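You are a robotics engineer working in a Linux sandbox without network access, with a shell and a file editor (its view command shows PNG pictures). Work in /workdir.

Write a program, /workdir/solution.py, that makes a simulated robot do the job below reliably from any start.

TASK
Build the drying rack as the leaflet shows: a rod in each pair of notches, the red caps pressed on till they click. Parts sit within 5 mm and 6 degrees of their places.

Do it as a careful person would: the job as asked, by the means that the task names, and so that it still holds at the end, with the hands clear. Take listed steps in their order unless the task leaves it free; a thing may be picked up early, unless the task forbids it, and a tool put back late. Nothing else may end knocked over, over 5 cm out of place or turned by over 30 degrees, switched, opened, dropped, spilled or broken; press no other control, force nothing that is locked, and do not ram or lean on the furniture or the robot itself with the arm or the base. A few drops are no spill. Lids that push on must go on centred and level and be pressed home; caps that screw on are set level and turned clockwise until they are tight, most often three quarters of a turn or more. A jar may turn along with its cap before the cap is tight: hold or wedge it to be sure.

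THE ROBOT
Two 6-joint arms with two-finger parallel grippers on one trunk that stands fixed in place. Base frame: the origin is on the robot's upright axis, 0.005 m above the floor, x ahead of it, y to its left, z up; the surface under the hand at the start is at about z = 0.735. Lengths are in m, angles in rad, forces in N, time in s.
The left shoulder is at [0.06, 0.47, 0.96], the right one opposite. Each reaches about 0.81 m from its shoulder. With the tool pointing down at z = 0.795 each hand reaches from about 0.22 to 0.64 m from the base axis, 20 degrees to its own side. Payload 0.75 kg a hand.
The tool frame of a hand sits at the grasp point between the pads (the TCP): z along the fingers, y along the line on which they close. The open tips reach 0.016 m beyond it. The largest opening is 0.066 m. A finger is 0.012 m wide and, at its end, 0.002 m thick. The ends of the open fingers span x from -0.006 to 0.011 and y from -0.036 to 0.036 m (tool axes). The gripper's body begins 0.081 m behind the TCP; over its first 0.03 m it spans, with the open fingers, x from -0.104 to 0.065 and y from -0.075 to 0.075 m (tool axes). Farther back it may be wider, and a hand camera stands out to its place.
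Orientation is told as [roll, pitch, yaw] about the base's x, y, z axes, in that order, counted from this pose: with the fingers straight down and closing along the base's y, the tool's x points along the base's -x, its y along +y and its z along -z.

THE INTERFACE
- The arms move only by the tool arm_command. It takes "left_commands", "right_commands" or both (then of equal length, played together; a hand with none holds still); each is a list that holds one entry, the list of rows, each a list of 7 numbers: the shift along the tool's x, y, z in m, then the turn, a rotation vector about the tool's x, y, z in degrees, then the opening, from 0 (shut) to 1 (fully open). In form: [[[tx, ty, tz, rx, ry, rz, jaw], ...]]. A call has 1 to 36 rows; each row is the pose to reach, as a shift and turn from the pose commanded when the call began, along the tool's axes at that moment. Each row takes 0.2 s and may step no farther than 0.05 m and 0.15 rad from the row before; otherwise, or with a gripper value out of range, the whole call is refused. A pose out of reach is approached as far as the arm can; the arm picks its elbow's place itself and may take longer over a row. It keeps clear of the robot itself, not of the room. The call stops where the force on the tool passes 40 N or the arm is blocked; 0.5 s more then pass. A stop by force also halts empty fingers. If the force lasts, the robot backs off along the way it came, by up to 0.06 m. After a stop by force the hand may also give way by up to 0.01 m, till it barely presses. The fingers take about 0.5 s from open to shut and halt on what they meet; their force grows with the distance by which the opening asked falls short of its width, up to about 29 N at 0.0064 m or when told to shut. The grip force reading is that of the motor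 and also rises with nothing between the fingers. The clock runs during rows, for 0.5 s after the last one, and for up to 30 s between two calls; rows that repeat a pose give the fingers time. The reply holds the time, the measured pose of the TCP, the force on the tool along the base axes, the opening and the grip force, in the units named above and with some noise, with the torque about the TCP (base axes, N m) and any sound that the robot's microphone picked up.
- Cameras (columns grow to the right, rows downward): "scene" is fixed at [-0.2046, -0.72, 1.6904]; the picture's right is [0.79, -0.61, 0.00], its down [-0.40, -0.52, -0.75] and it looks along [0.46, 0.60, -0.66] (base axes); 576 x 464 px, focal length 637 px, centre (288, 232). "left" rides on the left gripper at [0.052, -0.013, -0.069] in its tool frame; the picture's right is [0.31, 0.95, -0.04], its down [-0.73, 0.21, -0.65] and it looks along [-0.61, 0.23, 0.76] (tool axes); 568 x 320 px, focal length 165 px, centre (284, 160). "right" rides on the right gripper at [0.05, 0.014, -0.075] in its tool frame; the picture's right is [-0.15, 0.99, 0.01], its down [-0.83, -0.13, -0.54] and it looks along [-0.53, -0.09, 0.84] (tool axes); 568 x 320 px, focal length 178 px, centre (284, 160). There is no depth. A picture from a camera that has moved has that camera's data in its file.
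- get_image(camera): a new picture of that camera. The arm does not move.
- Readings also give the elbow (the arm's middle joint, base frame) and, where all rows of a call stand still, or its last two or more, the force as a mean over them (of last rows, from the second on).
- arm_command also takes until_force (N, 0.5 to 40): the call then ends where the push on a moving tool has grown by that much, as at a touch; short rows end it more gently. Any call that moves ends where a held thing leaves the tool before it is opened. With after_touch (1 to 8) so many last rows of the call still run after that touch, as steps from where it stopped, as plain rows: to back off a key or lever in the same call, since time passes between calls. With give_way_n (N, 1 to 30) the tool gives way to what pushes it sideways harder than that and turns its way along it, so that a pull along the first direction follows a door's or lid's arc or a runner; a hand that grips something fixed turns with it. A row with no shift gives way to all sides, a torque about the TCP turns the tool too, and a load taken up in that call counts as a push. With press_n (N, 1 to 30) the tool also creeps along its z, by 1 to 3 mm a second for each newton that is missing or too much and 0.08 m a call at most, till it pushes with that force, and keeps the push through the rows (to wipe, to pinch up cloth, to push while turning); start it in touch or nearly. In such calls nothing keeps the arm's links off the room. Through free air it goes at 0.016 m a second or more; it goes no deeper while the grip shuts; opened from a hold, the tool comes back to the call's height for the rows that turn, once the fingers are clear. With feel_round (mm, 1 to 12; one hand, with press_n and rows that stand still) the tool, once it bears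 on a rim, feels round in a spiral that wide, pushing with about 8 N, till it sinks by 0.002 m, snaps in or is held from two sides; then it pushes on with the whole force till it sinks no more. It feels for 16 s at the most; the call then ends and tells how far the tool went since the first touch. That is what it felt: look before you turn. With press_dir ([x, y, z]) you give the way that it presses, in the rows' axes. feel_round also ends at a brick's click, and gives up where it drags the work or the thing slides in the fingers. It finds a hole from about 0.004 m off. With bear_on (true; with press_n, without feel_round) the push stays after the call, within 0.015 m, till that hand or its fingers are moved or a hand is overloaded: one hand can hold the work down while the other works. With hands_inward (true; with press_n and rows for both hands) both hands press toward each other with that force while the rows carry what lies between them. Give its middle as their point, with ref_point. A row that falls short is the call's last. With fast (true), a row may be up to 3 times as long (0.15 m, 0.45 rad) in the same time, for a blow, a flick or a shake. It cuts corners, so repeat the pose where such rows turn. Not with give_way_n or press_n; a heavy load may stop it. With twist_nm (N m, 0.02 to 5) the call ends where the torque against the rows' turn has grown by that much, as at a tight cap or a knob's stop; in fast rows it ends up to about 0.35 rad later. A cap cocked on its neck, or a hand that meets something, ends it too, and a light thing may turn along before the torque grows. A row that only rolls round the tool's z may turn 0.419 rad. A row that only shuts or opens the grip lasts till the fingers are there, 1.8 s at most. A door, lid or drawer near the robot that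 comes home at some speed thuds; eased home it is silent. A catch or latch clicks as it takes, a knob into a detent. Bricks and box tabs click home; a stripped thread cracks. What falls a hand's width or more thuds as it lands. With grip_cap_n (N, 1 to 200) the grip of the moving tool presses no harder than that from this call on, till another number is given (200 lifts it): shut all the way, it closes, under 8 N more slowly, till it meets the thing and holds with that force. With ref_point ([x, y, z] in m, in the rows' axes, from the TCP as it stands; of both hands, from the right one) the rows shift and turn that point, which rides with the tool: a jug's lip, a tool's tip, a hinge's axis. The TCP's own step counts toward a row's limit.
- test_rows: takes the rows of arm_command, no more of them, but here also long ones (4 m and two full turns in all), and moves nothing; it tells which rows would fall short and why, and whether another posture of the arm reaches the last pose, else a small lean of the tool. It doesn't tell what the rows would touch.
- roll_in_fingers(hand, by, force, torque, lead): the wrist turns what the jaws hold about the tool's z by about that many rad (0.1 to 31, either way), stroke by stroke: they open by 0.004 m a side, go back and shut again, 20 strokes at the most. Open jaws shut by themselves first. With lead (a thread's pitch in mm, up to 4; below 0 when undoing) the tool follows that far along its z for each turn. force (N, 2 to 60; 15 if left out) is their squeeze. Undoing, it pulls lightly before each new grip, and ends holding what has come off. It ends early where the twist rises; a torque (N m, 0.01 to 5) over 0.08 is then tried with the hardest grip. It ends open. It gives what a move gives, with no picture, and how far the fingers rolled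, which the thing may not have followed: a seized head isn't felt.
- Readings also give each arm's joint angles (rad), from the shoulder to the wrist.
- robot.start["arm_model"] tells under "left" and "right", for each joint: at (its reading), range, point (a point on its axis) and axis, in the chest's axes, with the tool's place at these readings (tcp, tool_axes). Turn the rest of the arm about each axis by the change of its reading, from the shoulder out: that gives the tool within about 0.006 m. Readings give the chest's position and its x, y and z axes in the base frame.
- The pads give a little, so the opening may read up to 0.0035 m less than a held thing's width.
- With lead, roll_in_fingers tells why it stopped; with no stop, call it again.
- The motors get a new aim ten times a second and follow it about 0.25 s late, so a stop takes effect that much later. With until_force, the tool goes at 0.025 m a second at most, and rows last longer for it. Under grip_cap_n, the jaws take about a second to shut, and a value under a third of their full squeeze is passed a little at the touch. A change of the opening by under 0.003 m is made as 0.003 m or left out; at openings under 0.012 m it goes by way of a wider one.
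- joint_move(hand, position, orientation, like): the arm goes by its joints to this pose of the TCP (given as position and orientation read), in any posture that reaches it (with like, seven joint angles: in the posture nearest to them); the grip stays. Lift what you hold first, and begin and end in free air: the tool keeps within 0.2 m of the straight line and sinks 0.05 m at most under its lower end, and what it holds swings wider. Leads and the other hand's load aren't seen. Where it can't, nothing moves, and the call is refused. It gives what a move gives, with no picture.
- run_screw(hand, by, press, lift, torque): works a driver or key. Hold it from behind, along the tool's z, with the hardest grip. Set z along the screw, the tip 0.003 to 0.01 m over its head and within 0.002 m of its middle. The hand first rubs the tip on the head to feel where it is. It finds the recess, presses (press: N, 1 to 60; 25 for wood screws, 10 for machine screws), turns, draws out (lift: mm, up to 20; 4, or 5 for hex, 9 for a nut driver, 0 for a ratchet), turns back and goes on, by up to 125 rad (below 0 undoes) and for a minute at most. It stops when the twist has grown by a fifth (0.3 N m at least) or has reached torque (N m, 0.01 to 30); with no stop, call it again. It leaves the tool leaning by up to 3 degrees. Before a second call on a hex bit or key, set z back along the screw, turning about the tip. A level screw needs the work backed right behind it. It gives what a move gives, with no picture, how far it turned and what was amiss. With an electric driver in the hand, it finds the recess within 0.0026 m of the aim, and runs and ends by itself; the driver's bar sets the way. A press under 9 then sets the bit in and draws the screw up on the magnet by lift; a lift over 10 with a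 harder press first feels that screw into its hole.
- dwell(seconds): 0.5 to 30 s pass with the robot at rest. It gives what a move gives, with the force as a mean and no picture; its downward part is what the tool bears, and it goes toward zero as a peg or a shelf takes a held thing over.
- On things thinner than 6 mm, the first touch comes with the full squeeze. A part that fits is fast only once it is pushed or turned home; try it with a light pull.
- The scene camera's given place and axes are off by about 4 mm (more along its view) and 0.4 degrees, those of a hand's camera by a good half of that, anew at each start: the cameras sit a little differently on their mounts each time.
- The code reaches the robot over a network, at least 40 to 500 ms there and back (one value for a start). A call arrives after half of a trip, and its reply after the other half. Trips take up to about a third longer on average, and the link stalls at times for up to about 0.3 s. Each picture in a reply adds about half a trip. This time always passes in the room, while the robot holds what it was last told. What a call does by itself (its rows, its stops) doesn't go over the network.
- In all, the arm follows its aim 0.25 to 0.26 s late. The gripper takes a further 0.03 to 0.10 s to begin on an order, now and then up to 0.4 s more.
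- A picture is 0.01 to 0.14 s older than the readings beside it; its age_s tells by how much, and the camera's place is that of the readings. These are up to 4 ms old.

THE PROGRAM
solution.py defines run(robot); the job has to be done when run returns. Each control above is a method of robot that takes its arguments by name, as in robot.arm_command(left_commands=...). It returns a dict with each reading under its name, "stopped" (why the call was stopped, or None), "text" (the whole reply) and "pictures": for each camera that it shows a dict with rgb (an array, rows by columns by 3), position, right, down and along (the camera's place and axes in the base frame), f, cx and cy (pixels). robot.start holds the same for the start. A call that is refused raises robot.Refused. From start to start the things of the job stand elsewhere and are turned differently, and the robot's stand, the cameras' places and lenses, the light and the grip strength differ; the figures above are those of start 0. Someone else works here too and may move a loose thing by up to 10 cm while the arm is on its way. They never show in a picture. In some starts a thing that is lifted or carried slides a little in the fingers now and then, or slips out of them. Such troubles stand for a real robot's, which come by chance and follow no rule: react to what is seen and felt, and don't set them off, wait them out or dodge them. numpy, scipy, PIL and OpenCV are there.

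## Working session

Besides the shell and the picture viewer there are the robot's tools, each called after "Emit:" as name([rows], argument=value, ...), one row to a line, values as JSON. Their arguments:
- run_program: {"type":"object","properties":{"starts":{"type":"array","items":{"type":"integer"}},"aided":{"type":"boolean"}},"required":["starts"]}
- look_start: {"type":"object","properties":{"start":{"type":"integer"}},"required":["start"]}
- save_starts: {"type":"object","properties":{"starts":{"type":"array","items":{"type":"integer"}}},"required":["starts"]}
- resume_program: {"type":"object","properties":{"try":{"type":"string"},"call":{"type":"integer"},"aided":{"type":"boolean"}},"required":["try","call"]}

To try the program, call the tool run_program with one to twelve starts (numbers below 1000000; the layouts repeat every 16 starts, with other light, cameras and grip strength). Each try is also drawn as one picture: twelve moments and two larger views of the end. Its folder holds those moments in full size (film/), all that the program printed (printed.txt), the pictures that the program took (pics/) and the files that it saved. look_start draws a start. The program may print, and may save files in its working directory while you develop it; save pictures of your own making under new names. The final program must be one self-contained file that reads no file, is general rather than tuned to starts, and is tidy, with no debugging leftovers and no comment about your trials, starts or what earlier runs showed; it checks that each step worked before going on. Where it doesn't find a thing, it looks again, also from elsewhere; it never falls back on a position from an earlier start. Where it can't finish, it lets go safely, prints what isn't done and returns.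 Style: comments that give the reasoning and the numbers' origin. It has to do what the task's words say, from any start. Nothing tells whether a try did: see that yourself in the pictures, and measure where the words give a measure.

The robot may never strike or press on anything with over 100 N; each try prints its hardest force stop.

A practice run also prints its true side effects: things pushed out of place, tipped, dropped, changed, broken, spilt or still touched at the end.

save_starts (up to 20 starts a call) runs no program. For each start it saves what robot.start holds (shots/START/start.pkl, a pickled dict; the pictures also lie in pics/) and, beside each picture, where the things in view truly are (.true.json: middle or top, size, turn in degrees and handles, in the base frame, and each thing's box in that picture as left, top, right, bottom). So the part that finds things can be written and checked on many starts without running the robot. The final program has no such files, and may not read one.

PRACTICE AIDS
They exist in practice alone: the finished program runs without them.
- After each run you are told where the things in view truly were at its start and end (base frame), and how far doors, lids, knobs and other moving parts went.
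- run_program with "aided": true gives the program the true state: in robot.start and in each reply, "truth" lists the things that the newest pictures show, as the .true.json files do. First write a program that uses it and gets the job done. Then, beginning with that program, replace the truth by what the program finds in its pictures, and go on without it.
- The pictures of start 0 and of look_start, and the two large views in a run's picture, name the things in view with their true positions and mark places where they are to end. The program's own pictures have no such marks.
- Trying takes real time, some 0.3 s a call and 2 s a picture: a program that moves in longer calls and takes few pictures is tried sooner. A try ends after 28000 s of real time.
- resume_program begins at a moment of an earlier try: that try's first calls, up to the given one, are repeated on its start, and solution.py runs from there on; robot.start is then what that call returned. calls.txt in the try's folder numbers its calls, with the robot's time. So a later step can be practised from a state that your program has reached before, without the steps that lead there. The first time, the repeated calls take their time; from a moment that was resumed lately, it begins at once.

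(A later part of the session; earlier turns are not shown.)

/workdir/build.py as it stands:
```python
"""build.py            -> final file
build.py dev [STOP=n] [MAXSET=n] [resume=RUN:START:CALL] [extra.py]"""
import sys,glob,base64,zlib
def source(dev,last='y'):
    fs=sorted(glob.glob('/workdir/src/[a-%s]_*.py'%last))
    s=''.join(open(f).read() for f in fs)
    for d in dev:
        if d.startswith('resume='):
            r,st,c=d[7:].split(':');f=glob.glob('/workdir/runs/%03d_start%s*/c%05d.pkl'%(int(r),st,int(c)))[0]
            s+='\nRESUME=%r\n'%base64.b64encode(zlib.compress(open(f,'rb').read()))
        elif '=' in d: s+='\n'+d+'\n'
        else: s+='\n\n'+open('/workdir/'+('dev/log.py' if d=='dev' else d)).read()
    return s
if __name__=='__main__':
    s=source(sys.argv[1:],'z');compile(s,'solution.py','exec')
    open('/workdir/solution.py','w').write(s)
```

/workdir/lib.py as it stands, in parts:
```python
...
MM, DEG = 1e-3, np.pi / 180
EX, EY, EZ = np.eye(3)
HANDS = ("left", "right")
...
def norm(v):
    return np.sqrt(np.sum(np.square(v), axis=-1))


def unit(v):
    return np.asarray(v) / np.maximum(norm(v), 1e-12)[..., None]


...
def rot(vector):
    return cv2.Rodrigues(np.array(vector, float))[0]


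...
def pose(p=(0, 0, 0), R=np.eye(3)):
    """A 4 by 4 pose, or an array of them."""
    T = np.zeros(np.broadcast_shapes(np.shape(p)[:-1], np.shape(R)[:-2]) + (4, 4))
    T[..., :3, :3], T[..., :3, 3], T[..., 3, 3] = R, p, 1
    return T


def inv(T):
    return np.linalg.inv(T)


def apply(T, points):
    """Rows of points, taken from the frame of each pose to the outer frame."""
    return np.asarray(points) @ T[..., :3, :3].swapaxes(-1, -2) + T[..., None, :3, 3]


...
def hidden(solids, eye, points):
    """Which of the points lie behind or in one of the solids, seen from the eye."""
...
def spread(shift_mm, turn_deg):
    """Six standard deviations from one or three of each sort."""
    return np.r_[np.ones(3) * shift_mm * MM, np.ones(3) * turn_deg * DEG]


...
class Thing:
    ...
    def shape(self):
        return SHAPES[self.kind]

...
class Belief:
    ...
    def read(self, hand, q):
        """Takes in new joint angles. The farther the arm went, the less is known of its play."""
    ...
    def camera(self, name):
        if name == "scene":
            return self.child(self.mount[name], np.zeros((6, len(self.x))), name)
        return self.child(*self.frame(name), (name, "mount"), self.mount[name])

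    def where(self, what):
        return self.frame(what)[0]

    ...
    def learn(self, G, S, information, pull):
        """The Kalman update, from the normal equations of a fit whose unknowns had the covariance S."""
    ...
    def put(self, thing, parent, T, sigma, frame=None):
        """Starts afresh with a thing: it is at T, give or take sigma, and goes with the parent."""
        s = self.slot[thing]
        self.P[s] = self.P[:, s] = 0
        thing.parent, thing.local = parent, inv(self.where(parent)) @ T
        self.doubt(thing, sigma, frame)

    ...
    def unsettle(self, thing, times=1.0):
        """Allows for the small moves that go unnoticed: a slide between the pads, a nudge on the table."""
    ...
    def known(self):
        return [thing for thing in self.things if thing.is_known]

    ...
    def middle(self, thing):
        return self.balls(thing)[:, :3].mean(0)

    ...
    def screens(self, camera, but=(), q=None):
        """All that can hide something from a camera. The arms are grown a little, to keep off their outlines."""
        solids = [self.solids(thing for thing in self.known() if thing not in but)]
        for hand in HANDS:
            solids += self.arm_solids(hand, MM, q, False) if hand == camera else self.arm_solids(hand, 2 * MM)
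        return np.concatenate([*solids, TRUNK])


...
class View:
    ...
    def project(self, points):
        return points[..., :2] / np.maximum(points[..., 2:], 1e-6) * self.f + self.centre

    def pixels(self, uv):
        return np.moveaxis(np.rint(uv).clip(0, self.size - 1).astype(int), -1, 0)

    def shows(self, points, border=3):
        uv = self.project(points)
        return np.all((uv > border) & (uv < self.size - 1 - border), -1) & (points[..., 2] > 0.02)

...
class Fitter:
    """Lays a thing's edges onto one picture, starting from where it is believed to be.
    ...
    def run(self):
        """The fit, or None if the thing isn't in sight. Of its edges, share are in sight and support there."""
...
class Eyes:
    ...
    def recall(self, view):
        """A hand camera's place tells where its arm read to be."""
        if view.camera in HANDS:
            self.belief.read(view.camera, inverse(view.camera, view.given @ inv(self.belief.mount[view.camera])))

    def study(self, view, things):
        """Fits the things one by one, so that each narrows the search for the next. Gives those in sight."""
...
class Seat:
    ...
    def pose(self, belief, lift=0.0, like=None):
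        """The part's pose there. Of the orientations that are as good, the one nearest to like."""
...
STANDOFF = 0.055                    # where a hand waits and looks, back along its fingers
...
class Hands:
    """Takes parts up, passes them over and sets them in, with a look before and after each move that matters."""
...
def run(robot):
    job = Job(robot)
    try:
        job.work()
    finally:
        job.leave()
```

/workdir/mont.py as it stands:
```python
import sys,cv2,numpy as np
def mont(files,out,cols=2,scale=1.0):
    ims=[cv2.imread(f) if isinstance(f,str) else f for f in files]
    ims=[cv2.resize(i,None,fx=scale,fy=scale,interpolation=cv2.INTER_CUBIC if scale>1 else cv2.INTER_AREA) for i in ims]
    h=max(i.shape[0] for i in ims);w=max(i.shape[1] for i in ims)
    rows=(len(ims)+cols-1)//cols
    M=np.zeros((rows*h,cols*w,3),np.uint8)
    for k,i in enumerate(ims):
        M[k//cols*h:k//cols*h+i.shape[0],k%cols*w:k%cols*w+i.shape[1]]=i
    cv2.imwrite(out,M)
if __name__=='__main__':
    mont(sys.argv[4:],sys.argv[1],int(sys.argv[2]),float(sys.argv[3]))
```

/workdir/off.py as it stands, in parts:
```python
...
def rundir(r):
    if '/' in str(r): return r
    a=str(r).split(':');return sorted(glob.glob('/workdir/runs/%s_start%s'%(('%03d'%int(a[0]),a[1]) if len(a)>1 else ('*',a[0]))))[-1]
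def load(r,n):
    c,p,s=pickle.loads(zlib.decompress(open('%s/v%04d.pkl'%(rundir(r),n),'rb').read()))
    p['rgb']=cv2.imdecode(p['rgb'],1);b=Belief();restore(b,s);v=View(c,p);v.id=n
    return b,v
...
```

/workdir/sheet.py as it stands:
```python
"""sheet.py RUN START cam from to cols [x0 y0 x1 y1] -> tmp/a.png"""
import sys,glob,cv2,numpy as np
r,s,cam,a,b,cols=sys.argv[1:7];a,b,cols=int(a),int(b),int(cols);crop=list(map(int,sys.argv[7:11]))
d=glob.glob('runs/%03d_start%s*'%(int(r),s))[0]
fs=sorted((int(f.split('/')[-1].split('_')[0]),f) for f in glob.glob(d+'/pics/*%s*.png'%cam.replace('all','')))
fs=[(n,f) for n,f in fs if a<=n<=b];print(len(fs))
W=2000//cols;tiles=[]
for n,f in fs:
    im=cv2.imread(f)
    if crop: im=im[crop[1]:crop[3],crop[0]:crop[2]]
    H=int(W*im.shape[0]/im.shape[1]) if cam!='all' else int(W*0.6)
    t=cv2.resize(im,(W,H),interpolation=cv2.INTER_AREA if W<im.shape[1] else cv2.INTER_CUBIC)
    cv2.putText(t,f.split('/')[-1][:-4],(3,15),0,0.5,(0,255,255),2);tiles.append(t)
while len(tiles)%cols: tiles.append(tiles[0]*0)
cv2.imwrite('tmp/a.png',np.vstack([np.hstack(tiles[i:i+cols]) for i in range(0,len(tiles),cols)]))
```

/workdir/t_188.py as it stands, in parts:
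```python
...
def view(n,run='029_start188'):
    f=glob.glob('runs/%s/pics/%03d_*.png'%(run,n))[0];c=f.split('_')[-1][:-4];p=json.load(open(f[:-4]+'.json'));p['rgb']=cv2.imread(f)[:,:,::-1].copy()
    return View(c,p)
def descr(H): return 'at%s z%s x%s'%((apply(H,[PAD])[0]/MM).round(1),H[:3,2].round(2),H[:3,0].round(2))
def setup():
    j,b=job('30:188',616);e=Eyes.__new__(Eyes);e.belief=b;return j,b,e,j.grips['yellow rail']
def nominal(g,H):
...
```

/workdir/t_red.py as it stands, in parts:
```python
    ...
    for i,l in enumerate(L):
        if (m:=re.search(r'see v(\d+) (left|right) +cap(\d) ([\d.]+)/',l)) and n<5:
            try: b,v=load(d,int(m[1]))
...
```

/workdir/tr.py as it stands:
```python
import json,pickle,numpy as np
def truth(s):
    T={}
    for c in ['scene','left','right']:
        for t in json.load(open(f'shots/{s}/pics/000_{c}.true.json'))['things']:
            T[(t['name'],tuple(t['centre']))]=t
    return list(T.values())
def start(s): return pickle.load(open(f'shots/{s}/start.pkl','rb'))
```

View /workdir/tmp/a.png

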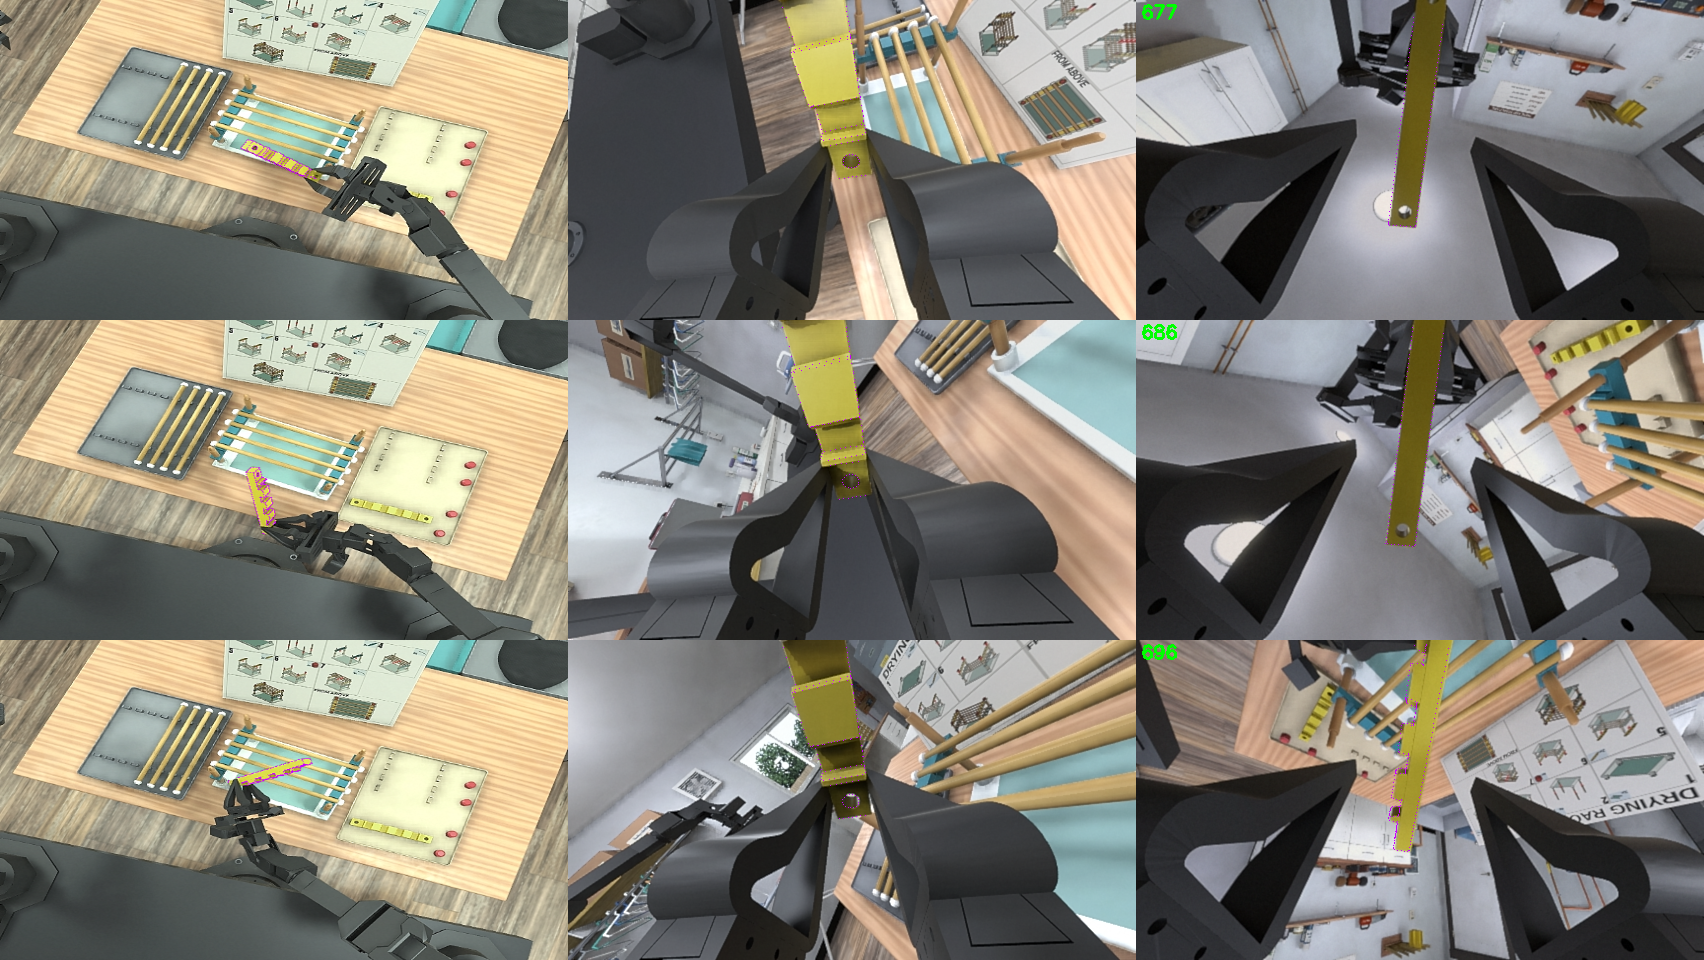

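```bash
cd /workdir && cat > t_188b.py <<'EOF'
from t_188 import *
j,b,e,g=setup();print('scale',b.scale)
rails=[t for t in b.known() if t.kind=='yellow rail']
for r in rails: print('tray',b.middle(r)*1000,b.where(r)[:3,2])
AS=np.array([.25,.5,1.1,0,1.54,0])
def see(n,t,un=0,back=None):
    v=view(n);e.recall(v)
    if un: b.unsettle(t,un)
    f=e.study(v,[t]).get(t)
    print(n,v.camera,f and '%.2f %.2f %d'%(f.support,f.share,f.length),descr(inv(t.local)) if t.parent in HANDS else b.middle(t)*1000,'\n      AIM '+descr(inv(b.where(t))@b.where(v.camera)@pose(back*EZ)) if back else '')
b.read('left',AS)
r=min(rails,key=lambda t:b.middle(t)[0]);b.opening['right']=.066;see(660,r,3,STANDOFF);b.opening['right']=g.opening;see(664,r,0,.023)
H=inv(b.where(r))@b.where('right')@pose(Hands.NEAR*EZ)
b.put(r,'right',b.where('right')@inv(H),spread((1.5,.8,1.5),(.6,1.2,.6)),b.where('right'));b.opening['right']=g.width-.0015;b.opening['left']=.066
e.recall(view(674));see(673,r,1);see(674,r);see(677,r,1,STANDOFF)
b.read('left',AS);e.recall(view(684));see(683,r,1);see(684,r);see(686,r,1,STANDOFF)
b.read('left',AS);e.recall(view(694));see(693,r,1);see(694,r);see(696,r,1,STANDOFF)
EOF
OMP_NUM_THREADS=1 python t_188b.py; sed -n '/^class View/,/^Fit = /p' src/e_vision.py
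```

```text
scale 0.9938422460417035
tray [ 411.1  -264.65  758.39] [ 0. -0.  1.]
tray [ 370.2  -262.78  758.9 ] [-0.01  0.    1.  ]
660 right 0.83 0.50 735 [ 371.8  -262.54  760.23] 
      AIM at[-76.3  -1.    4.5] z[-0.02  0.01 -1.  ] x[ 1.    0.   -0.02]
664 right 0.84 0.46 726 [ 371.75 -262.5   760.16] 
      AIM at[-75.2   0.3   6.1] z[-0.01  0.01 -1.  ] x[ 1.   -0.   -0.01]
673 scene 0.73 0.84 521 at[-75.    0.    6.2] z[ 0.06  0.01 -1.  ] x[ 1.   -0.01  0.06] 
674 right 0.84 0.36 622 at[-75.1  -0.3   6.7] z[ 0.06  0.   -1.  ] x[ 1.   -0.01  0.06] 
677 left 0.93 0.80 650 at[-77.5  -0.2   8.1] z[ 0.02  0.01 -1.  ] x[ 1.   -0.    0.02] 
      AIM at[-1.5  0.9  4.3] z[-0.47 -0.01  0.88] x[-0.88  0.   -0.47]
683 scene 0.72 0.80 455 at[-74.6  -0.1   6.5] z[ 0.06  0.01 -1.  ] x[ 1.   -0.    0.06] 
684 right 0.78 0.36 631 at[-75.1  -0.4   6.6] z[ 0.06  0.   -1.  ] x[ 1.   -0.    0.06] 
686 left 0.97 0.78 478 at[-77.1  -0.4   8.5] z[ 0.02  0.   -1.  ] x[ 1.   -0.    0.02] 
      AIM at[ 2.9 -1.1 10.4] z[-0.49 -0.    0.87] x[-0.87 -0.   -0.49]
693 scene 0.68 0.82 396 at[-75.5  -0.5   6.8] z[ 0.06 -0.   -1.  ] x[ 1.   -0.    0.06] 
694 right 0.76 0.36 626 at[-75.   -0.5   7. ] z[ 0.06 -0.   -1.  ] x[1.   0.   0.06] 
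696 left 0.80 0.74 752 at[-75.5  -0.5   8.5] z[ 0.06 -0.01 -1.  ] x[1.   0.   0.06] 
      AIM at[ 6.8 -0.1 10. ] z[-0.26 -0.97  0.01] x[-0.97  0.26  0.03]
class View:
    """One picture, with the maps that are drawn from it."""

    def __init__(self, camera, picture):
        self.camera, self.rgb, self.f = camera, np.array(picture["rgb"]), picture["f"]
        self.centre = np.array([picture["cx"], picture["cy"]]) - 0.5
        self.size = np.array(self.rgb.shape[1::-1])
        u, _, v = np.linalg.svd(np.c_[picture["right"], picture["down"], picture["along"]])
        self.given = pose(picture["position"], u @ v)
        smooth = cv2.GaussianBlur(self.rgb.astype(np.float32), (0, 0), 0.6)
        self.colour = smooth @ OPPONENTS
        h, s, v = cv2.split(cv2.cvtColor(smooth / 255, cv2.COLOR_RGB2HSV))
        self.paint = {name: soft((stray - abs(wrap(h - hue, 360))) / 8) * soft(2 * (s - pale) / abs(pale))
                      * soft((rich - s) * 10) * soft((v - dark) * 10)
                      for name, (hue, stray, pale, rich, dark) in PAINTS.items()}
        self.near_paint = np.array([cv2.dilate(like, np.ones((5, 5))) for like in self.paint.values()])
        gx, gy = cv2.Sobel(self.colour, -1, 1, 0) / 8, cv2.Sobel(self.colour, -1, 0, 1) / 8
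        xx, xy, yy = (np.einsum("ijk,ijk->ij", a, b) for a, b in ((gx, gx), (gx, gy), (gy, gy)))
        self.slopes = np.dstack([xx + yy, xx - yy, 2 * xy])  # squared, and as a vector at twice their angle
        self.grain = 3 + 1.5 * np.percentile(xx + yy, 40)    # squared slope that noise and texture make
        self.maps = {}

    def project(self, points):
        return points[..., :2] / np.maximum(points[..., 2:], 1e-6) * self.f + self.centre

    def pixels(self, uv):
        return np.moveaxis(np.rint(uv).clip(0, self.size - 1).astype(int), -1, 0)

    def shows(self, points, border=3):
        uv = self.project(points)
        return np.all((uv > border) & (uv < self.size - 1 - border), -1) & (points[..., 2] > 0.02)

    def ridges(self, blur):
        """Edge strength in eight directions, blurred, less that of the surroundings so that clutter doesn't draw."""
        if blur not in self.maps:
            power = self.slopes[..., 0]
            strength = np.sqrt(power) / (np.sqrt(power) + 8)
            layers = [strength * agreement(self.slopes, np.float32(i * np.pi / 8)) ** 2 for i in range(8)]
            self.maps[blur] = blur * np.array([cv2.GaussianBlur(a, (0, 0), blur) - cv2.blur(a, (8 * blur + 5,) * 2)
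                                               for a in layers])
        return self.maps[blur]

    def edges_near(self, uv, normal, reach, paints):
        """For each place, how far along its normal the likeliest edge lies, and how much that one counts."""
        steps = np.arange(-reach - 1, reach + 1.01, 0.5)
        grid = (uv[:, None] + steps[:, None] * normal[:, None]).astype(np.float32)
        along = np.float32(normal[:, None, ::-1] * (1, -1))
        profile = sum(cv2.remap(self.colour, grid + i * along, None, cv2.INTER_CUBIC, borderMode=cv2.BORDER_REPLICATE)
                      for i in (-1, 0, 1)) / 3
        slope = norm(profile[:, 2:] - profile[:, :-2])
        a, b, c = slope[:, :-2], slope[:, 1:-1], slope[:, 2:]
        peak = (b >= a) & (b > c)
        offset = steps[2:-2] + peak * 0.25 * (a - c) / np.minimum(a - 2 * b + c, -1e-6)
        x, y = self.pixels(grid[:, 2:-2])
        lined_up = agreement(cv2.remap(self.slopes, grid[:, 2:-2], None, cv2.INTER_LINEAR), heading(normal.T)[:, None])
        worth = peak * self.near_paint[paints[:, None], y, x] * soft(2 * lined_up - 1) * b ** 2 / (b ** 2 + self.grain)
        best = np.arange(len(uv)), (worth * b ** 0.35 * np.exp(-2 * (offset / reach) ** 2)).argmax(1)
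        return offset[best], worth[best]


class Fitter:
    """Lays a thing's edges onto one picture, starting from where it is believed to be.

    The unknowns are its pose (6) and size, a shift of the picture (2) and a swelling of round flanks.
    The last three, and a little of the others, stand for what shading and blur do to all edges alike.
    """

    SLACK = np.r_[spread(0.12, 0.04), 0.002, 0.15, 0.15, 0.5]

    def __init__(self, belief, view, thing):
        self.belief, self.view, self.thing = belief, view, thing
        self.T, G = belief.relative(view.camera, thing)
        self.G = np.pad(G, ((0, 3), (0, 0)))
        self.S = self.G @ belief.P @ self.G.T + np.diag(self.SLACK ** 2)
        self.u = np.zeros(10)

    def model(self):
        T, size = self.T @ nudge(self.u[:6]), self.belief.scale * np.exp(self.u[6])
        return T, size, inv(T)[:3, 3] / size

    def choose_visible(self):
        belief, shape = self.belief, self.thing.shape
        T, size, eye = self.model()
        points = shape.outline(eye)[0]
        framed = self.view.shows(apply(T, points * size))
        if framed.sum() < 8:
            return False
        facing = ~hidden(placed(shape.solids, pose(), 1, -0.2 * MM), eye, points)
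        seen = np.flatnonzero(framed & facing)
        # What stands in front has moved by its share of the correction found so far.
        kept, belief.x = belief.x, belief.x + belief.P @ self.G.T @ np.linalg.solve(self.S, self.u)
        C = belief.camera(self.view.camera)[0]
        rays = apply(C @ T, points[seen] * size) - C[:3, 3]
        lost = hidden(belief.screens(self.view.camera, [self.thing]), C[:3, 3], C[:3, 3] + rays)
        # An outline doesn't show against a part of the same paint.
        alike = [other for other in belief.known() if other is not self.thing and other.shape.paint == shape.paint]
        lost |= hidden(belief.solids(alike), C[:3, 3], C[:3, 3] + 4 * rays)
        belief.x, self.seen = kept, seen[~lost]
        self.paints, self.telling = shape.paints[self.seen], shape.telling[self.seen]
        self.share = self.telling.sum() / max(1, shape.telling[facing].sum())
        return len(self.seen) >= 8

    def samples(self):
        """Pixels, normals and lengths of the visible edge samples, and how the pixels go with the unknowns."""
        T, size, eye = self.model()
        points, outward = (a[self.seen] for a in self.thing.shape.outline(eye))
        points, steps = points * size, self.thing.shape.edges[self.seen, 3:6] * size
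        ahead = apply(T, points)
        depth = ahead[:, 2, None, None]
        D = self.view.f / depth * (T[:2, :3] - ahead[:, :2, None] / depth * T[2, :3])
        step, swell = (D @ steps[..., None])[..., 0], unit((D @ outward[..., None])[..., 0])
        J = np.concatenate([D, np.cross(points[:, None], D), D @ points[..., None],
                            np.tile(np.eye(2), (len(D), 1, 1)), swell[..., None]], -1)
        uv = self.view.project(ahead) + J[..., 7:] @ self.u[7:]
        return uv, unit(step[:, ::-1] * (-1, 1)), norm(step), J

    def search(self):
        """Breeds guesses against ever sharper edge maps, where the doubt is more than a pixel."""
        uv, normal, length, J = self.samples()
        weight = length.clip(0, 4) * self.telling
        pick = DICE.choice(len(uv), 200, p=weight / weight.sum())
        root = np.linalg.cholesky(self.S)
        uv, J, layer = uv[pick], J[pick] @ root, np.rint(heading(normal[pick].T) * 8 / np.pi).astype(int) % 8
        doubt = np.sqrt(np.square(J).sum((1, 2)).mean())
        if doubt < 1.3:
            return
        guesses = DICE.normal(size=(2500, 10)) * np.linspace(0, 2.6, 2500)[:, None] ** 0.5
        for blur in [b for b in (4, 4, 2, 2, 1, 1) if b < 0.5 * doubt or b == 1]:
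            x, y = self.view.pixels(uv + np.tensordot(guesses, J, (1, 2)))
            paint = 0.3 + 0.7 * self.view.near_paint[self.paints[pick], y, x]
            score = (self.view.ridges(blur)[layer, y, x] * paint).mean(1) - 0.002 * norm(guesses) ** 2
            best = guesses[np.argsort(-score)[:40]]
            a, b, c = best[DICE.integers(40, size=(3, 1000))]
            guesses = a + 0.6 * DICE.random((1000, 1)) * (b - c) + DICE.normal(size=a.shape) * 0.5 * blur / doubt
            guesses[:40] = best
        self.u = root @ best[0]

    def run(self):
        """The fit, or None if the thing isn't in sight. Of its edges, share are in sight and support there."""
        if not self.choose_visible():
            return None
        self.search()
        if self.u.any() and not self.choose_visible():
            return None
        for reach in (4, 4, 3, 3, 2, 2, 2):
            uv, normal, length, J = self.samples()
            J = np.einsum("ni,nij->nj", normal, J)
            offset, worth = self.view.edges_near(uv, normal, reach, self.paints)
            weight = (length / 3).clip(0, 1) * worth / (1 + (4 * offset / reach) ** 2) ** 1.5
            weight *= 1 / 0.45 ** 2 / (1 + weight.sum() / 100)  # 0.45 px each, and neighbours err together
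            information, pull = J.T @ (weight[:, None] * J), J.T @ (weight * (offset + J @ self.u))
            self.u = self.S @ np.linalg.solve(np.eye(10) + information @ self.S, pull)
        there, length = worth * np.exp(-offset ** 4), length.clip(1e-3, 5)
        support = np.average(there, weights=length * self.telling)
        weakest = min(np.average(there, weights=length * (self.telling == sort)) for sort in set(self.telling))
        surprise = self.u @ np.linalg.solve(self.S, self.u)
        return Fit(support - 0.003 * max(0, surprise - 12), weakest, length.sum(), self.share,
                   self.belief.where(self.thing) @ nudge(self.u[:6]), (self.G, self.S, information, pull))


def bars(belief, view, kind, count):
    """Poses in which a lying part of this kind might be seen: bars of its paint and size that stand out sideways."""
    shape = SHAPES[kind]
    C = belief.camera(view.camera)[0]
    length, width = shape.length * belief.scale, shape.width * belief.scale
    across = min(width / 4, 0.008)
    along = max(length / 32, across)
    flank, n = round((width / 2 + max(0.004, 0.06 * width)) / across), round(length / along) // 2 * 2 + 1
    # The scene camera is searched over all that the arms reach, a hand's camera in the 0.35 m before it.
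    middle, radius = ((0.5, 0), 0.72) if view.camera == "scene" else (C[:2, 3] + 0.1 * C[:2, 2], 0.35)
    middle = np.r_[middle, belief.table + 0.02]
    lens = np.array([[view.f, 0, view.centre[0]], [0, view.f, view.centre[1]], [0, 0, 1]])
    picture = np.dstack([view.colour, view.paint[shape.paint]]).astype(np.float32)
    size = int(2 * radius / along), int(2 * radius / across)
    peaks = []
    for yaw in np.arange(0, np.pi, np.pi / 3 if kind == "cap" else min(0.6 * width / length, 0.1)):
        R = rot(yaw * EZ)
        grid = pose(middle, R) @ np.array([[along, 0, -radius], [0, across, -radius], [0, 0, 0], [0, 0, 1]])
        H = lens @ (inv(C) @ grid)[:3]
        top = cv2.warpPerspective(picture, H, size, flags=cv2.INTER_LINEAR | cv2.WARP_INVERSE_MAP)
        top = cv2.blur(top, (n // 12 * 2 + 1, 1))
        before = H[2, 0] * np.arange(size[0]) + H[2, 1] * np.arange(size[1])[:, None] + H[2, 2] > 0.03
        sides = [(top - np.roll(top, i * flank, 0))[..., :3] for i in (-1, 1)]
        contrast = np.sqrt(np.einsum("ijk,ijk->ij", *sides).clip(0))
        bar = before * cv2.blur(top[..., 3], (1, flank // 2 * 2 + 1)) * contrast / (contrast + 12)
        beyond = cv2.blur(bar, (5, 1))
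        score = cv2.blur(bar, (n, 1)) - 0.4 * (np.roll(beyond, n // 2 + 3, 1) + np.roll(beyond, -(n // 2) - 3, 1))
        for j, i in zip(*np.nonzero((score > 0.15) & (score == cv2.dilate(score, np.ones((2 * flank - 1, n)))))):
            peaks.append((score[j, i], (grid @ (i, j, 1))[:3], R))
    kept = []
    for _, p, R in sorted(peaks, key=lambda peak: -peak[0])[:1000]:
        within_reach = p[0] > 0.19 and min(norm((p - s)[:2]) for s in SHOULDER.values()) < 0.82
        twin = any(np.all(abs((p - T[:3, 3]) @ T[:3, :2]) < (length * 0.6, width * 0.8))
                   and (kind != "base" or abs(R[:, 0] @ T[:3, 0]) > 0.97) for T in kept)
        if within_reach and not twin and len(kept) < count:
            kept.append(pose(p, R))
    return kept


def beside(belief, kind, others):
    """Poses next to long parts: they are laid out in rows, and wood in a pale tray hardly stands out."""
    rows = [other for other in others if kind != "cap" and abs(other.shape.length - SHAPES[kind].length) < 0.005]
    return [belief.berth(other) @ pose(side * EY) for other in rows for side in (-0.037, 0.037)]


def rims_beside(belief, view, cap):
    """Points on the rims that run past a cap: up to two straight edges at their height. A tray's floor is plain."""
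    angles = np.arange(0, 360, 4) * DEG
    lines = np.mgrid[0.012:0.03:19j, -0.024:0.024:17j, 0.002:0.002:1j].reshape(3, -1).T
    points = apply(pose(belief.middle(cap), turns(EZ, angles)), lines).reshape(-1, 19, 17, 3)
    C = belief.camera(view.camera)[0]
    body = placed(belief.solids([cap]), pose(), 1, 2 * MM)
    seen = ~hidden(body, C[:3, 3], 2 * points.reshape(-1, 3) - C[:3, 3]).reshape(points.shape[:3])
    uv = view.project(apply(inv(C), points))
    x, y = view.pixels(uv)
    slopes, across = view.slopes[y, x], heading((uv[:, :, -1:] - uv[:, :, :1]).T).T + np.pi / 2
    worth = agreement(slopes, across) ** 2 * slopes[..., 0] / (slopes[..., 0] + 20 + view.grain)
    scores, rims = (worth * seen).sum(-1) / (seen.sum(-1) + 2), [np.zeros((0, 3))]
    for _ in range(2):
        i, j = np.unravel_index(scores.argmax(), scores.shape)
        if scores[i, j] > 0.27:
            rims.append(points[i, np.argmax(scores[i] > 0.75 * scores[i, j])])  # its inner edge
        scores[abs(np.cos(angles - angles[i])) > 0.15] = 0  # the other one is square to it
    return np.concatenate(rims)


def sized(T, scale):
    return pose(T[..., :3, 3] * scale, T[..., :3, :3])


def apart(balls, others):
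    """The gap between two sets of balls; below zero where they overlap."""
    return (norm(balls[:, None, :3] - others[:, :3]) - balls[:, 3:] - others[:, 3]).min(initial=1.0)


def trial(belief, view, thing, T):
    """Fits a missing thing as if it lay about at T. None where that place is taken or out of sight."""
    def taken(T, share):
        core = belief.balls(thing, T) * (1, 1, 1, share)
        return any(apart(core, belief.balls(other)) < 0 for other in belief.known())

    if taken(T, 0.2):
        return None
    if thing is belief.base:
        belief.put(thing, "table", shifted(T, (belief.table - T[2, 3]) * EZ), spread((12, 12, 0), (0, 0, 5)), T)
    else:  # the longer a bar, the less sure its ends and the surer its direction
        length = thing.shape.length
        belief.put(thing, "table", T, spread((4 + 45 * length, 4, 5), (1, 1.3, 0.45 / length)), belief.berth(thing, T))
    fit = Fitter(belief, view, thing).run()
    thing.parent = None
    return fit if fit and fit.length > 25 and fit.support > 0.3 and not taken(fit.pose, 0.6) else None


def merit(fit):
    """A true part that is well in sight gets over 1.1, wood grain and trays' rims get less."""
    return (fit.support + fit.weakest) * min(1, fit.share / 0.35)


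def sightings(belief, view, thing, places):
    """What a picture shows of a missing thing at these places, the likeliest first."""
    def tried(place, poses):
        return list(filter(None, (trial(belief, view, thing, place @ sized(T, belief.scale)) for T in poses)))

    fits = []
    for place in places:
        usual = tried(place, thing.shape.lying)
        odd = tried(place, thing.shape.tumbled if usual and max(map(merit, usual)) < 1.5 else [])
        fits += usual + [fit._replace(weakest=fit.weakest - 0.15) for fit in odd]  # with more tries one fits by luck
    return sorted(fits, key=merit, reverse=True)


def is_plain(belief, view, thing, fit):
    """Whether a picture is fit to settle that a missing thing is there."""
    if thing is belief.base:
        return fit.share > 0.45
    middle = belief.balls(thing, fit.pose)[:, :3].mean(0)
    rings = middle + np.multiply.outer((0.009, 0.024), np.c_[circle(12), np.zeros(12)])
    x, y = view.pixels(view.project(apply(inv(belief.camera(view.camera)[0]), rings)))
    on_it, around = np.median(view.colour[y, x, 1] / (view.colour[y, x, 0] + 10), 1)
    return (norm(middle - view.given[:3, 3]) < 0.28                    # farther off, wood grain is as wide as a rod
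            and fit.share > (0.45 if thing.kind == "rod" else 0.8)     # or it doesn't show which way round it lies
            and (thing.kind != "cap" or on_it > around + 0.25))        # a floor can be red, but not redder in one spot


def find(belief, view, kind, least):
    """Takes the missing parts of a kind that a picture shows with that merit into the belief. Gives the other fits."""
    missing, doubtful = belief.missing(kind), []
    places = bars(belief, view, kind, KIT[kind] + 9) + beside(belief, kind, belief.on("table")) if missing else []
    while missing and places:
        fits, places = sightings(belief, view, missing[0], places), []
        for first in fits:
            fit = trial(belief, view, missing[0], first.pose) if missing and merit(first) > 0.6 else None
            good = fit and min(merit(fit), merit(first)) > max(least, merit(first) - 0.15)
            if good and is_plain(belief, view, missing[0], fit):
                missing[0].parent = "table"
                belief.learn(*fit.update)
                places += beside(belief, kind, [missing.pop(0)])
            elif fit:
                doubtful.append(fit)
    return doubtful
```

```bash
cd /workdir && grep -n -B1 -A3 "tumbled" src/c_parts.py | head -70; grep -n "TOOTH" src/c_parts.py | head -3; sed -n '/^class Thing/,/^class Belief/p' src/d_belief.py; sed -n '/def balls/,/def arm_solids/p' src/d_belief.py; cat > t_188c.py <<'EOF'
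from t_188 import *
AS=np.array([.25,.5,1.1,0,1.54,0])
for flip in (0,1):
    j,b,e,g=setup();o='upside down' if flip else 'upright    '
    def see(n,t,un=0):
        global o
        v=view(n);e.recall(v)
        if un: b.unsettle(t,un)
        f=e.study(v,[t]).get(t);o+=' %d:%.2f'%(n,f.support if f else 0)
    b.read('left',AS);r=min([t for t in b.known() if t.kind=='yellow rail'],key=lambda t:b.middle(t)[0])
    if flip: b.put(r,'table',b.where(r)@pose(.014*EZ,rot(np.pi*EX)),spread(2,1))
    b.opening['right']=.066;see(660,r,1);b.opening['right']=g.opening;see(664,r)
    H=inv(b.where(r))@b.where('right')@pose(Hands.NEAR*EZ);print(descr(H))
    b.put(r,'right',b.where('right')@inv(H),spread((1.5,.8,1.5),(.6,1.2,.6)),b.where('right'));b.opening['right']=g.width-.0015;b.opening['left']=.066
    for a,c,d,x in((673,674,677,681),(683,684,686,690),(693,694,696,701)):
        b.read('left',AS);e.recall(view(c));see(a,r,1);see(c,r);see(d,r,1);b.read('left',AS);see(x,r,3)
    print(o)
EOF
OMP_NUM_THREADS=1 python t_188c.py; python sheet.py 29 188 right 54 90 3
```

```text
21-        # Its poses at rest, long side along x, about a point 20 mm above the table: as laid out, and after a tumble.
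22:        self.lying, self.tumbled = list(lying), []
23-        self.edges, self.solids, self.balls = np.zeros((0, 7)), np.zeros((0, 18, 4)), np.zeros((0, 4))
24-        self.paints, self.telling = np.zeros(0, int), np.zeros(0)
25-
--
97-    s = Shape(paint, 188, 22, [pose(np.array([x, 0, -16]) * MM) for x in (0, -36, 36)])  # one tooth looks like the next
98:    s.tumbled = list(pose(-5 * MM * EZ, turns(EX, np.array([90, 180, 270]) * DEG)) @ pose(-11 * MM * EZ))
99-    flanks = [(-66.9, -65.4)] + [(x + i * 6.8, x + i * 8.3) for x in NOTCHES for i in (-1, 1)] + [(66.9, 65.4)]
100-    profile = [(-94, 0), (-94, BAR)]
101-    for (foot0, top0), (foot1, top1) in zip(flanks[::2], flanks[1::2]):
--
154-    s = Shape("red", 20, 22, [pose(-13 * MM * EZ)], True)
155:    s.tumbled = list(pose(-4 * MM * EZ, axes_along(np.c_[circle(8), np.zeros(8)], EZ)) @ pose(-9 * MM * EZ))
156:    s.tumbled.append(pose(7 * MM * EZ, rot(np.pi * EX)))
157-    s.ring(0, 4.7)
158-    s.ring(0.3, 11)
159-    s.tube(0, 15.5, 11)
9:BAR, TOOTH, NOTCHES = 14, 22, (-54, -18, 18, 54)
102:        profile += [(foot0, BAR), (top0, TOOTH), (top1, TOOTH), (foot1, BAR)]
103:        s.fill(box((top0 * MM, -0.011, 0), (top1 * MM, 0.011, TOOTH * MM)))
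class Thing:
    """A part of the kit. Its pose is told in its parent's frame: the table's, a hand's or the base's."""

    def __init__(self, kind):
        self.kind, self.parent, self.local = kind, None, None
        self.snags = []     # tool poses in which the fingers met something else on their way to it
        self.origin = None  # the berth that it was taken from
        self.rims = None    # points on the tray's rim beside it, if that was looked for

    @property
    def shape(self):
        return SHAPES[self.kind]

    @property
    def is_known(self):
        return self.parent.is_known if isinstance(self.parent, Thing) else self.parent is not None


class Belief:
    def balls(self, thing, T=None):
        balls = thing.shape.balls * self.scale
        return np.c_[apply(self.where(thing) if T is None else T, balls[:, :3]), balls[:, 3]]

    def middle(self, thing):
        return self.balls(thing)[:, :3].mean(0)

    def berth(self, thing, T=None):
        """A level frame at the middle of a lying part, with x along it."""
        T = self.where(thing) if T is None else T
        return pose(self.balls(thing, T)[:, :3].mean(0), axes_along(EZ, T[:3, 2 * thing.shape.is_round] + 1e-3 * EX))

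    def landmarks(self, thing, T=None):
        """Some points along the top of a thing, for a camera to aim at."""
        balls = self.balls(thing, T)
        balls = balls[np.linspace(0, len(balls) - 1, 12).astype(int)]
        return balls[:, :3] + balls[:, 3:] * EZ

    def arm_solids(self, hand, grow, q=None, camera=True):
at[-75.1   0.4   6.1] z[-0.01  0.01 -1.  ] x[ 1.   -0.   -0.01]
upright     660:0.84 664:0.84 673:0.74 674:0.83 677:0.93 681:0.76 683:0.71 684:0.78 686:0.97 690:0.82 693:0.68 694:0.77 696:0.81 701:0.82
at[-75.3  -0.4   7.8] z[-0. -0.  1.] x[1. 0. 0.]
upside down 660:0.84 664:0.86 673:0.74 674:0.78 677:0.47 681:0.83 683:0.38 684:0.85 686:0.45 690:0.85 693:0.32 694:0.79 696:0.51 701:0.82
8
```

View /workdir/tmp/a.png

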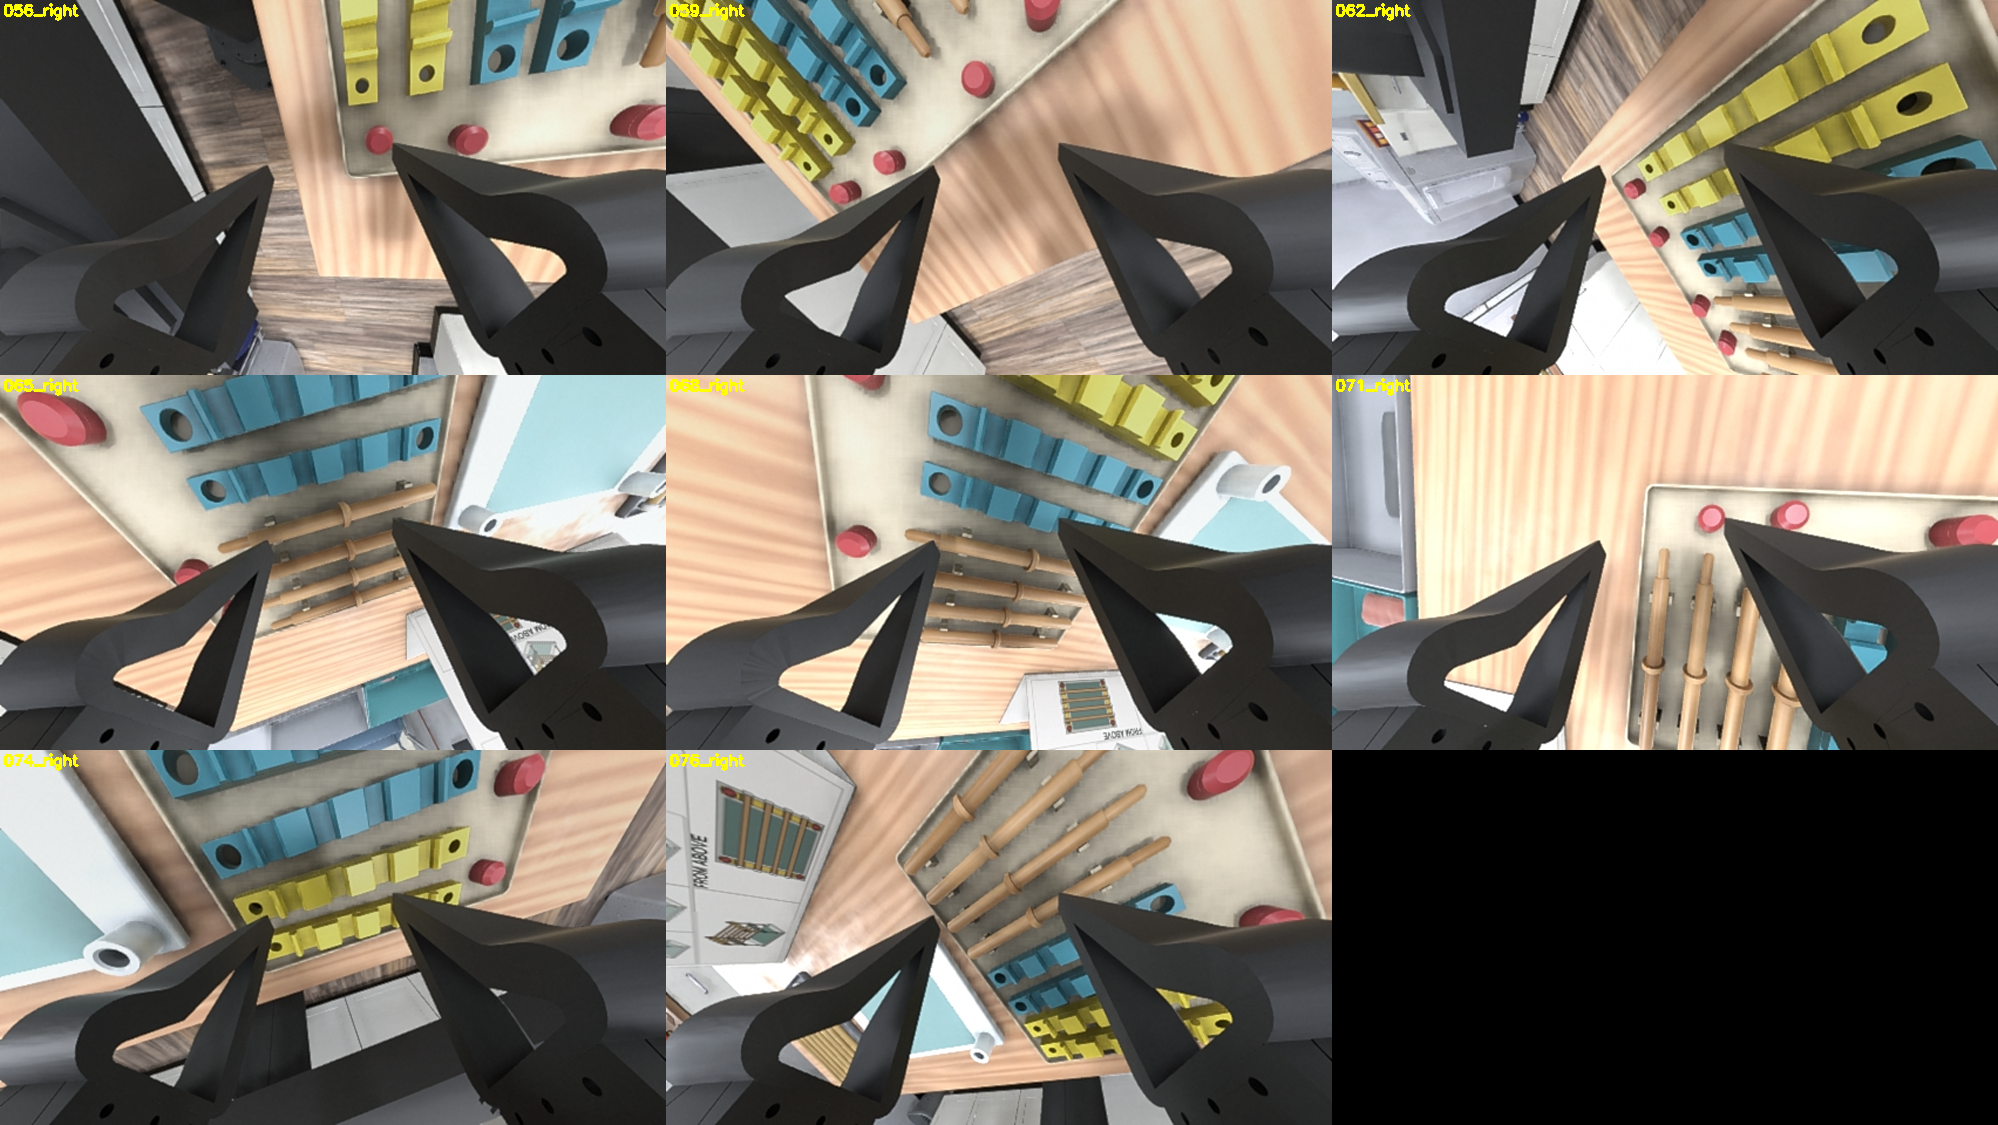

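```bash
cd /workdir && sed -n '26,45p;94,122p' src/c_parts.py; ls -d runs/*/log.txt | sed 's/runs.//; s/_start/:/; s/.log.txt//' | tr '\n' ' '; echo; grep -h "find v.* rail .*z\[" runs/0{19,20,22,23,24,30}*/log.txt 2>/dev/null | grep -o "z\[[^]]*\]" | awk '{print $3}' | sort | uniq -c
```

```text
    def mark(self, paint=None, telling=1):
        """Notes the paint beside the edges drawn last, and how much they do to tell the part from others."""
        count = len(self.edges) - len(self.paints)
        self.paints = np.r_[self.paints, [list(PAINTS).index(paint or self.paint)] * count]
        self.telling = np.r_[self.telling, [telling] * count]
        return self

    def line(self, a, b, flank=0):
        """Edge samples some 2.5 mm apart: place, step along the edge, and the radius if it is a tube's flank."""
        a, b = np.array(a, float), np.array(b, float)
        n = int(np.clip(norm(b - a) / 2.5, 2, 60))
        rows = [[*(a + t * (b - a)), *((b - a) / n), flank] for t in (np.arange(n) + 0.5) / n]
        self.edges = np.r_[self.edges, np.array(rows) * MM]

    def ring(self, z, r, x=0, y=0):
        n = int(8 + 2 * r)
        step = 2 * np.pi * r / n
        rows = [[x + r * c, y + r * s, z, -s * step, c * step, 0, 0] for c, s in circle(n)]
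        self.edges = np.r_[self.edges, np.array(rows) * MM]



def rail_shape(paint, hole):
    s = Shape(paint, 188, 22, [pose(np.array([x, 0, -16]) * MM) for x in (0, -36, 36)])  # one tooth looks like the next
    s.tumbled = list(pose(-5 * MM * EZ, turns(EX, np.array([90, 180, 270]) * DEG)) @ pose(-11 * MM * EZ))
    flanks = [(-66.9, -65.4)] + [(x + i * 6.8, x + i * 8.3) for x in NOTCHES for i in (-1, 1)] + [(66.9, 65.4)]
    profile = [(-94, 0), (-94, BAR)]
    for (foot0, top0), (foot1, top1) in zip(flanks[::2], flanks[1::2]):
        profile += [(foot0, BAR), (top0, TOOTH), (top1, TOOTH), (foot1, BAR)]
        s.fill(box((top0 * MM, -0.011, 0), (top1 * MM, 0.011, TOOTH * MM)))
    profile += [(94, BAR), (94, 0), (-94, 0)]
    s.fill(box((-0.094, -0.011, 0), (0.094, 0.011, BAR * MM)))
    for (x0, z0), (x1, z1) in zip(profile, profile[1:]):
        s.line((x1, -11, z1), (x1, 11, z1))
        s.mark(telling=1 + (abs(x1) == 94))
        for y in (-11, 11):
            s.line((x0, y, z0), (x1, y, z1))
        s.mark()
    for i in (-1, 1):
        s.ring(BAR, hole, i * SOCKET_Y)
        s.chain((-88, 4.5 * i, 7), (88, 4.5 * i, 7), 7)
        s.chain((-62, 7 * i, 18), (62, 7 * i, 18), 4.5)
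    return s.mark(telling=2)


def post_shape():
    s = Shape("wood", 190, 14, pose(R=turns(EY, [-90 * DEG, 90 * DEG])) @ pose(-95 * MM * EZ), True)
    s.tube(1.6, COLLAR - 4, 7)
    s.tube(COLLAR, SHOULDER_HEIGHT - 1.3, 7)
008:32 008:33 008:34 008:37 008:40 008:42 009:33 011:12 011:3 011:32 012:12 012:3 012:32 013:12 013:3 013:32 014:48 014:49 014:50 014:52 014:53 014:55 014:56 014:61 015:65 015:66 015:69 015:71 015:72 015:74 015:78 015:79 016:71 016:80 016:83 016:86 016:89 016:91 016:92 016:93 017:86 018:86 019:101 019:102 019:104 019:109 019:110 019:118 019:96 019:98 020:104 023:144 023:146 023:149 023:150 023:152 023:156 023:157 023:158 024:160 024:161 024:162 024:163 024:164 024:165 024:166 024:167 030:188 
    104 1.0]
```

```bash
cd /workdir && cat > t_teeth.py <<'EOF'
from off import *
import re
def rough(b,v,t,y,z):
    C=b.camera(v.camera)[0];P=apply(inv(C)@b.where(t),np.linspace((-72,y,z),(72,y,z),37)*MM*b.scale)
    if v.shows(P).mean()<.95: return None
    x,yy=v.pixels(v.project(P));ok=v.paint[t.shape.paint][yy,x]>.5
    if hidden(b.screens(v.camera,[t]),C[:3,3],apply(C,P)).mean()>.2: return None
    L=v.colour[yy,x,0];d=abs(np.diff(L))/(L[1:]+L[:-1]+20)*2*(ok[1:]&ok[:-1])
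    return np.sort(d)[-6]
U=[];S=[]
for r in sys.argv[2:]:
    log=open(rundir(r)+'/log.txt').read()
    ids=sorted({int(m) for m in re.findall(r'see v(\d+) (?:left|right) [^\n]*(?:teal|yell)',log)})
    first=int(re.findall(r'see v(\d+)',log[log.index('SEAT'):])[0])
    ids=[i for i in ids if i<first]+[i for i in ids if i>=first][::6]
    for n in ids:
        b,v=load(r,n);C=b.camera(v.camera)[0]
        for t in b.known():
            if 'rail' in t.kind and norm(b.middle(t)-C[:3,3])<.28:
                eye=unit(apply(inv(b.where(t)),[C[:3,3]])[0])
                if t.parent=='table' and eye[2]>.5: k=U;a=(0,14)
                elif t.parent!='table' and abs(eye[1])>.6: k=S;a=(11*np.sign(eye[1]),5)
                else: continue
                if rough(b,v,t,*a) is None: continue
                f=Fitter(b,v,t).run()
                if not f or f.support<.55: continue
                b.learn(*f.update);x=rough(b,v,t,*a)
                if x is not None: k.append((x,r,n,t.kind))
pickle.dump((U,S),open(sys.argv[1],'wb'))
EOF
(OMP_NUM_THREADS=1 timeout 570 python t_teeth.py tmp/t1.pkl 23:144 23:146 23:149 23:150 23:152 23:156 23:157 23:158 19:101 19:102 19:109 19:110 & OMP_NUM_THREADS=1 timeout 570 python t_teeth.py tmp/t2.pkl 24:160 24:161 24:162 24:163 24:164 24:165 24:166 24:167 30:188 19:118 19:96 19:98; wait); python - <<'EOF'
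import pickle,numpy as np
a,b=[pickle.load(open('/workdir/tmp/t%d.pkl'%i,'rb')) for i in (1,2)]
U,S=sorted(a[0]+b[0]),sorted(a[1]+b[1])
for n,X in(('teeth',U),('plain',S)):
  for k in('teal','yell'):
    x=[u[0] for u in X if k in u[3]];print(n,k,len(x),np.percentile(x,[0,2,10,50,90,98,100]).round(3))
EOF
```

```text
teeth teal 41 [0.176 0.194 0.206 0.293 0.422 0.445 0.447]
teeth yell 51 [0.135 0.148 0.175 0.248 0.341 0.392 0.422]
plain teal 44 [0.01  0.011 0.013 0.027 0.06  0.106 0.109]
plain yell 58 [0.005 0.007 0.011 0.02  0.038 0.128 0.291]
```

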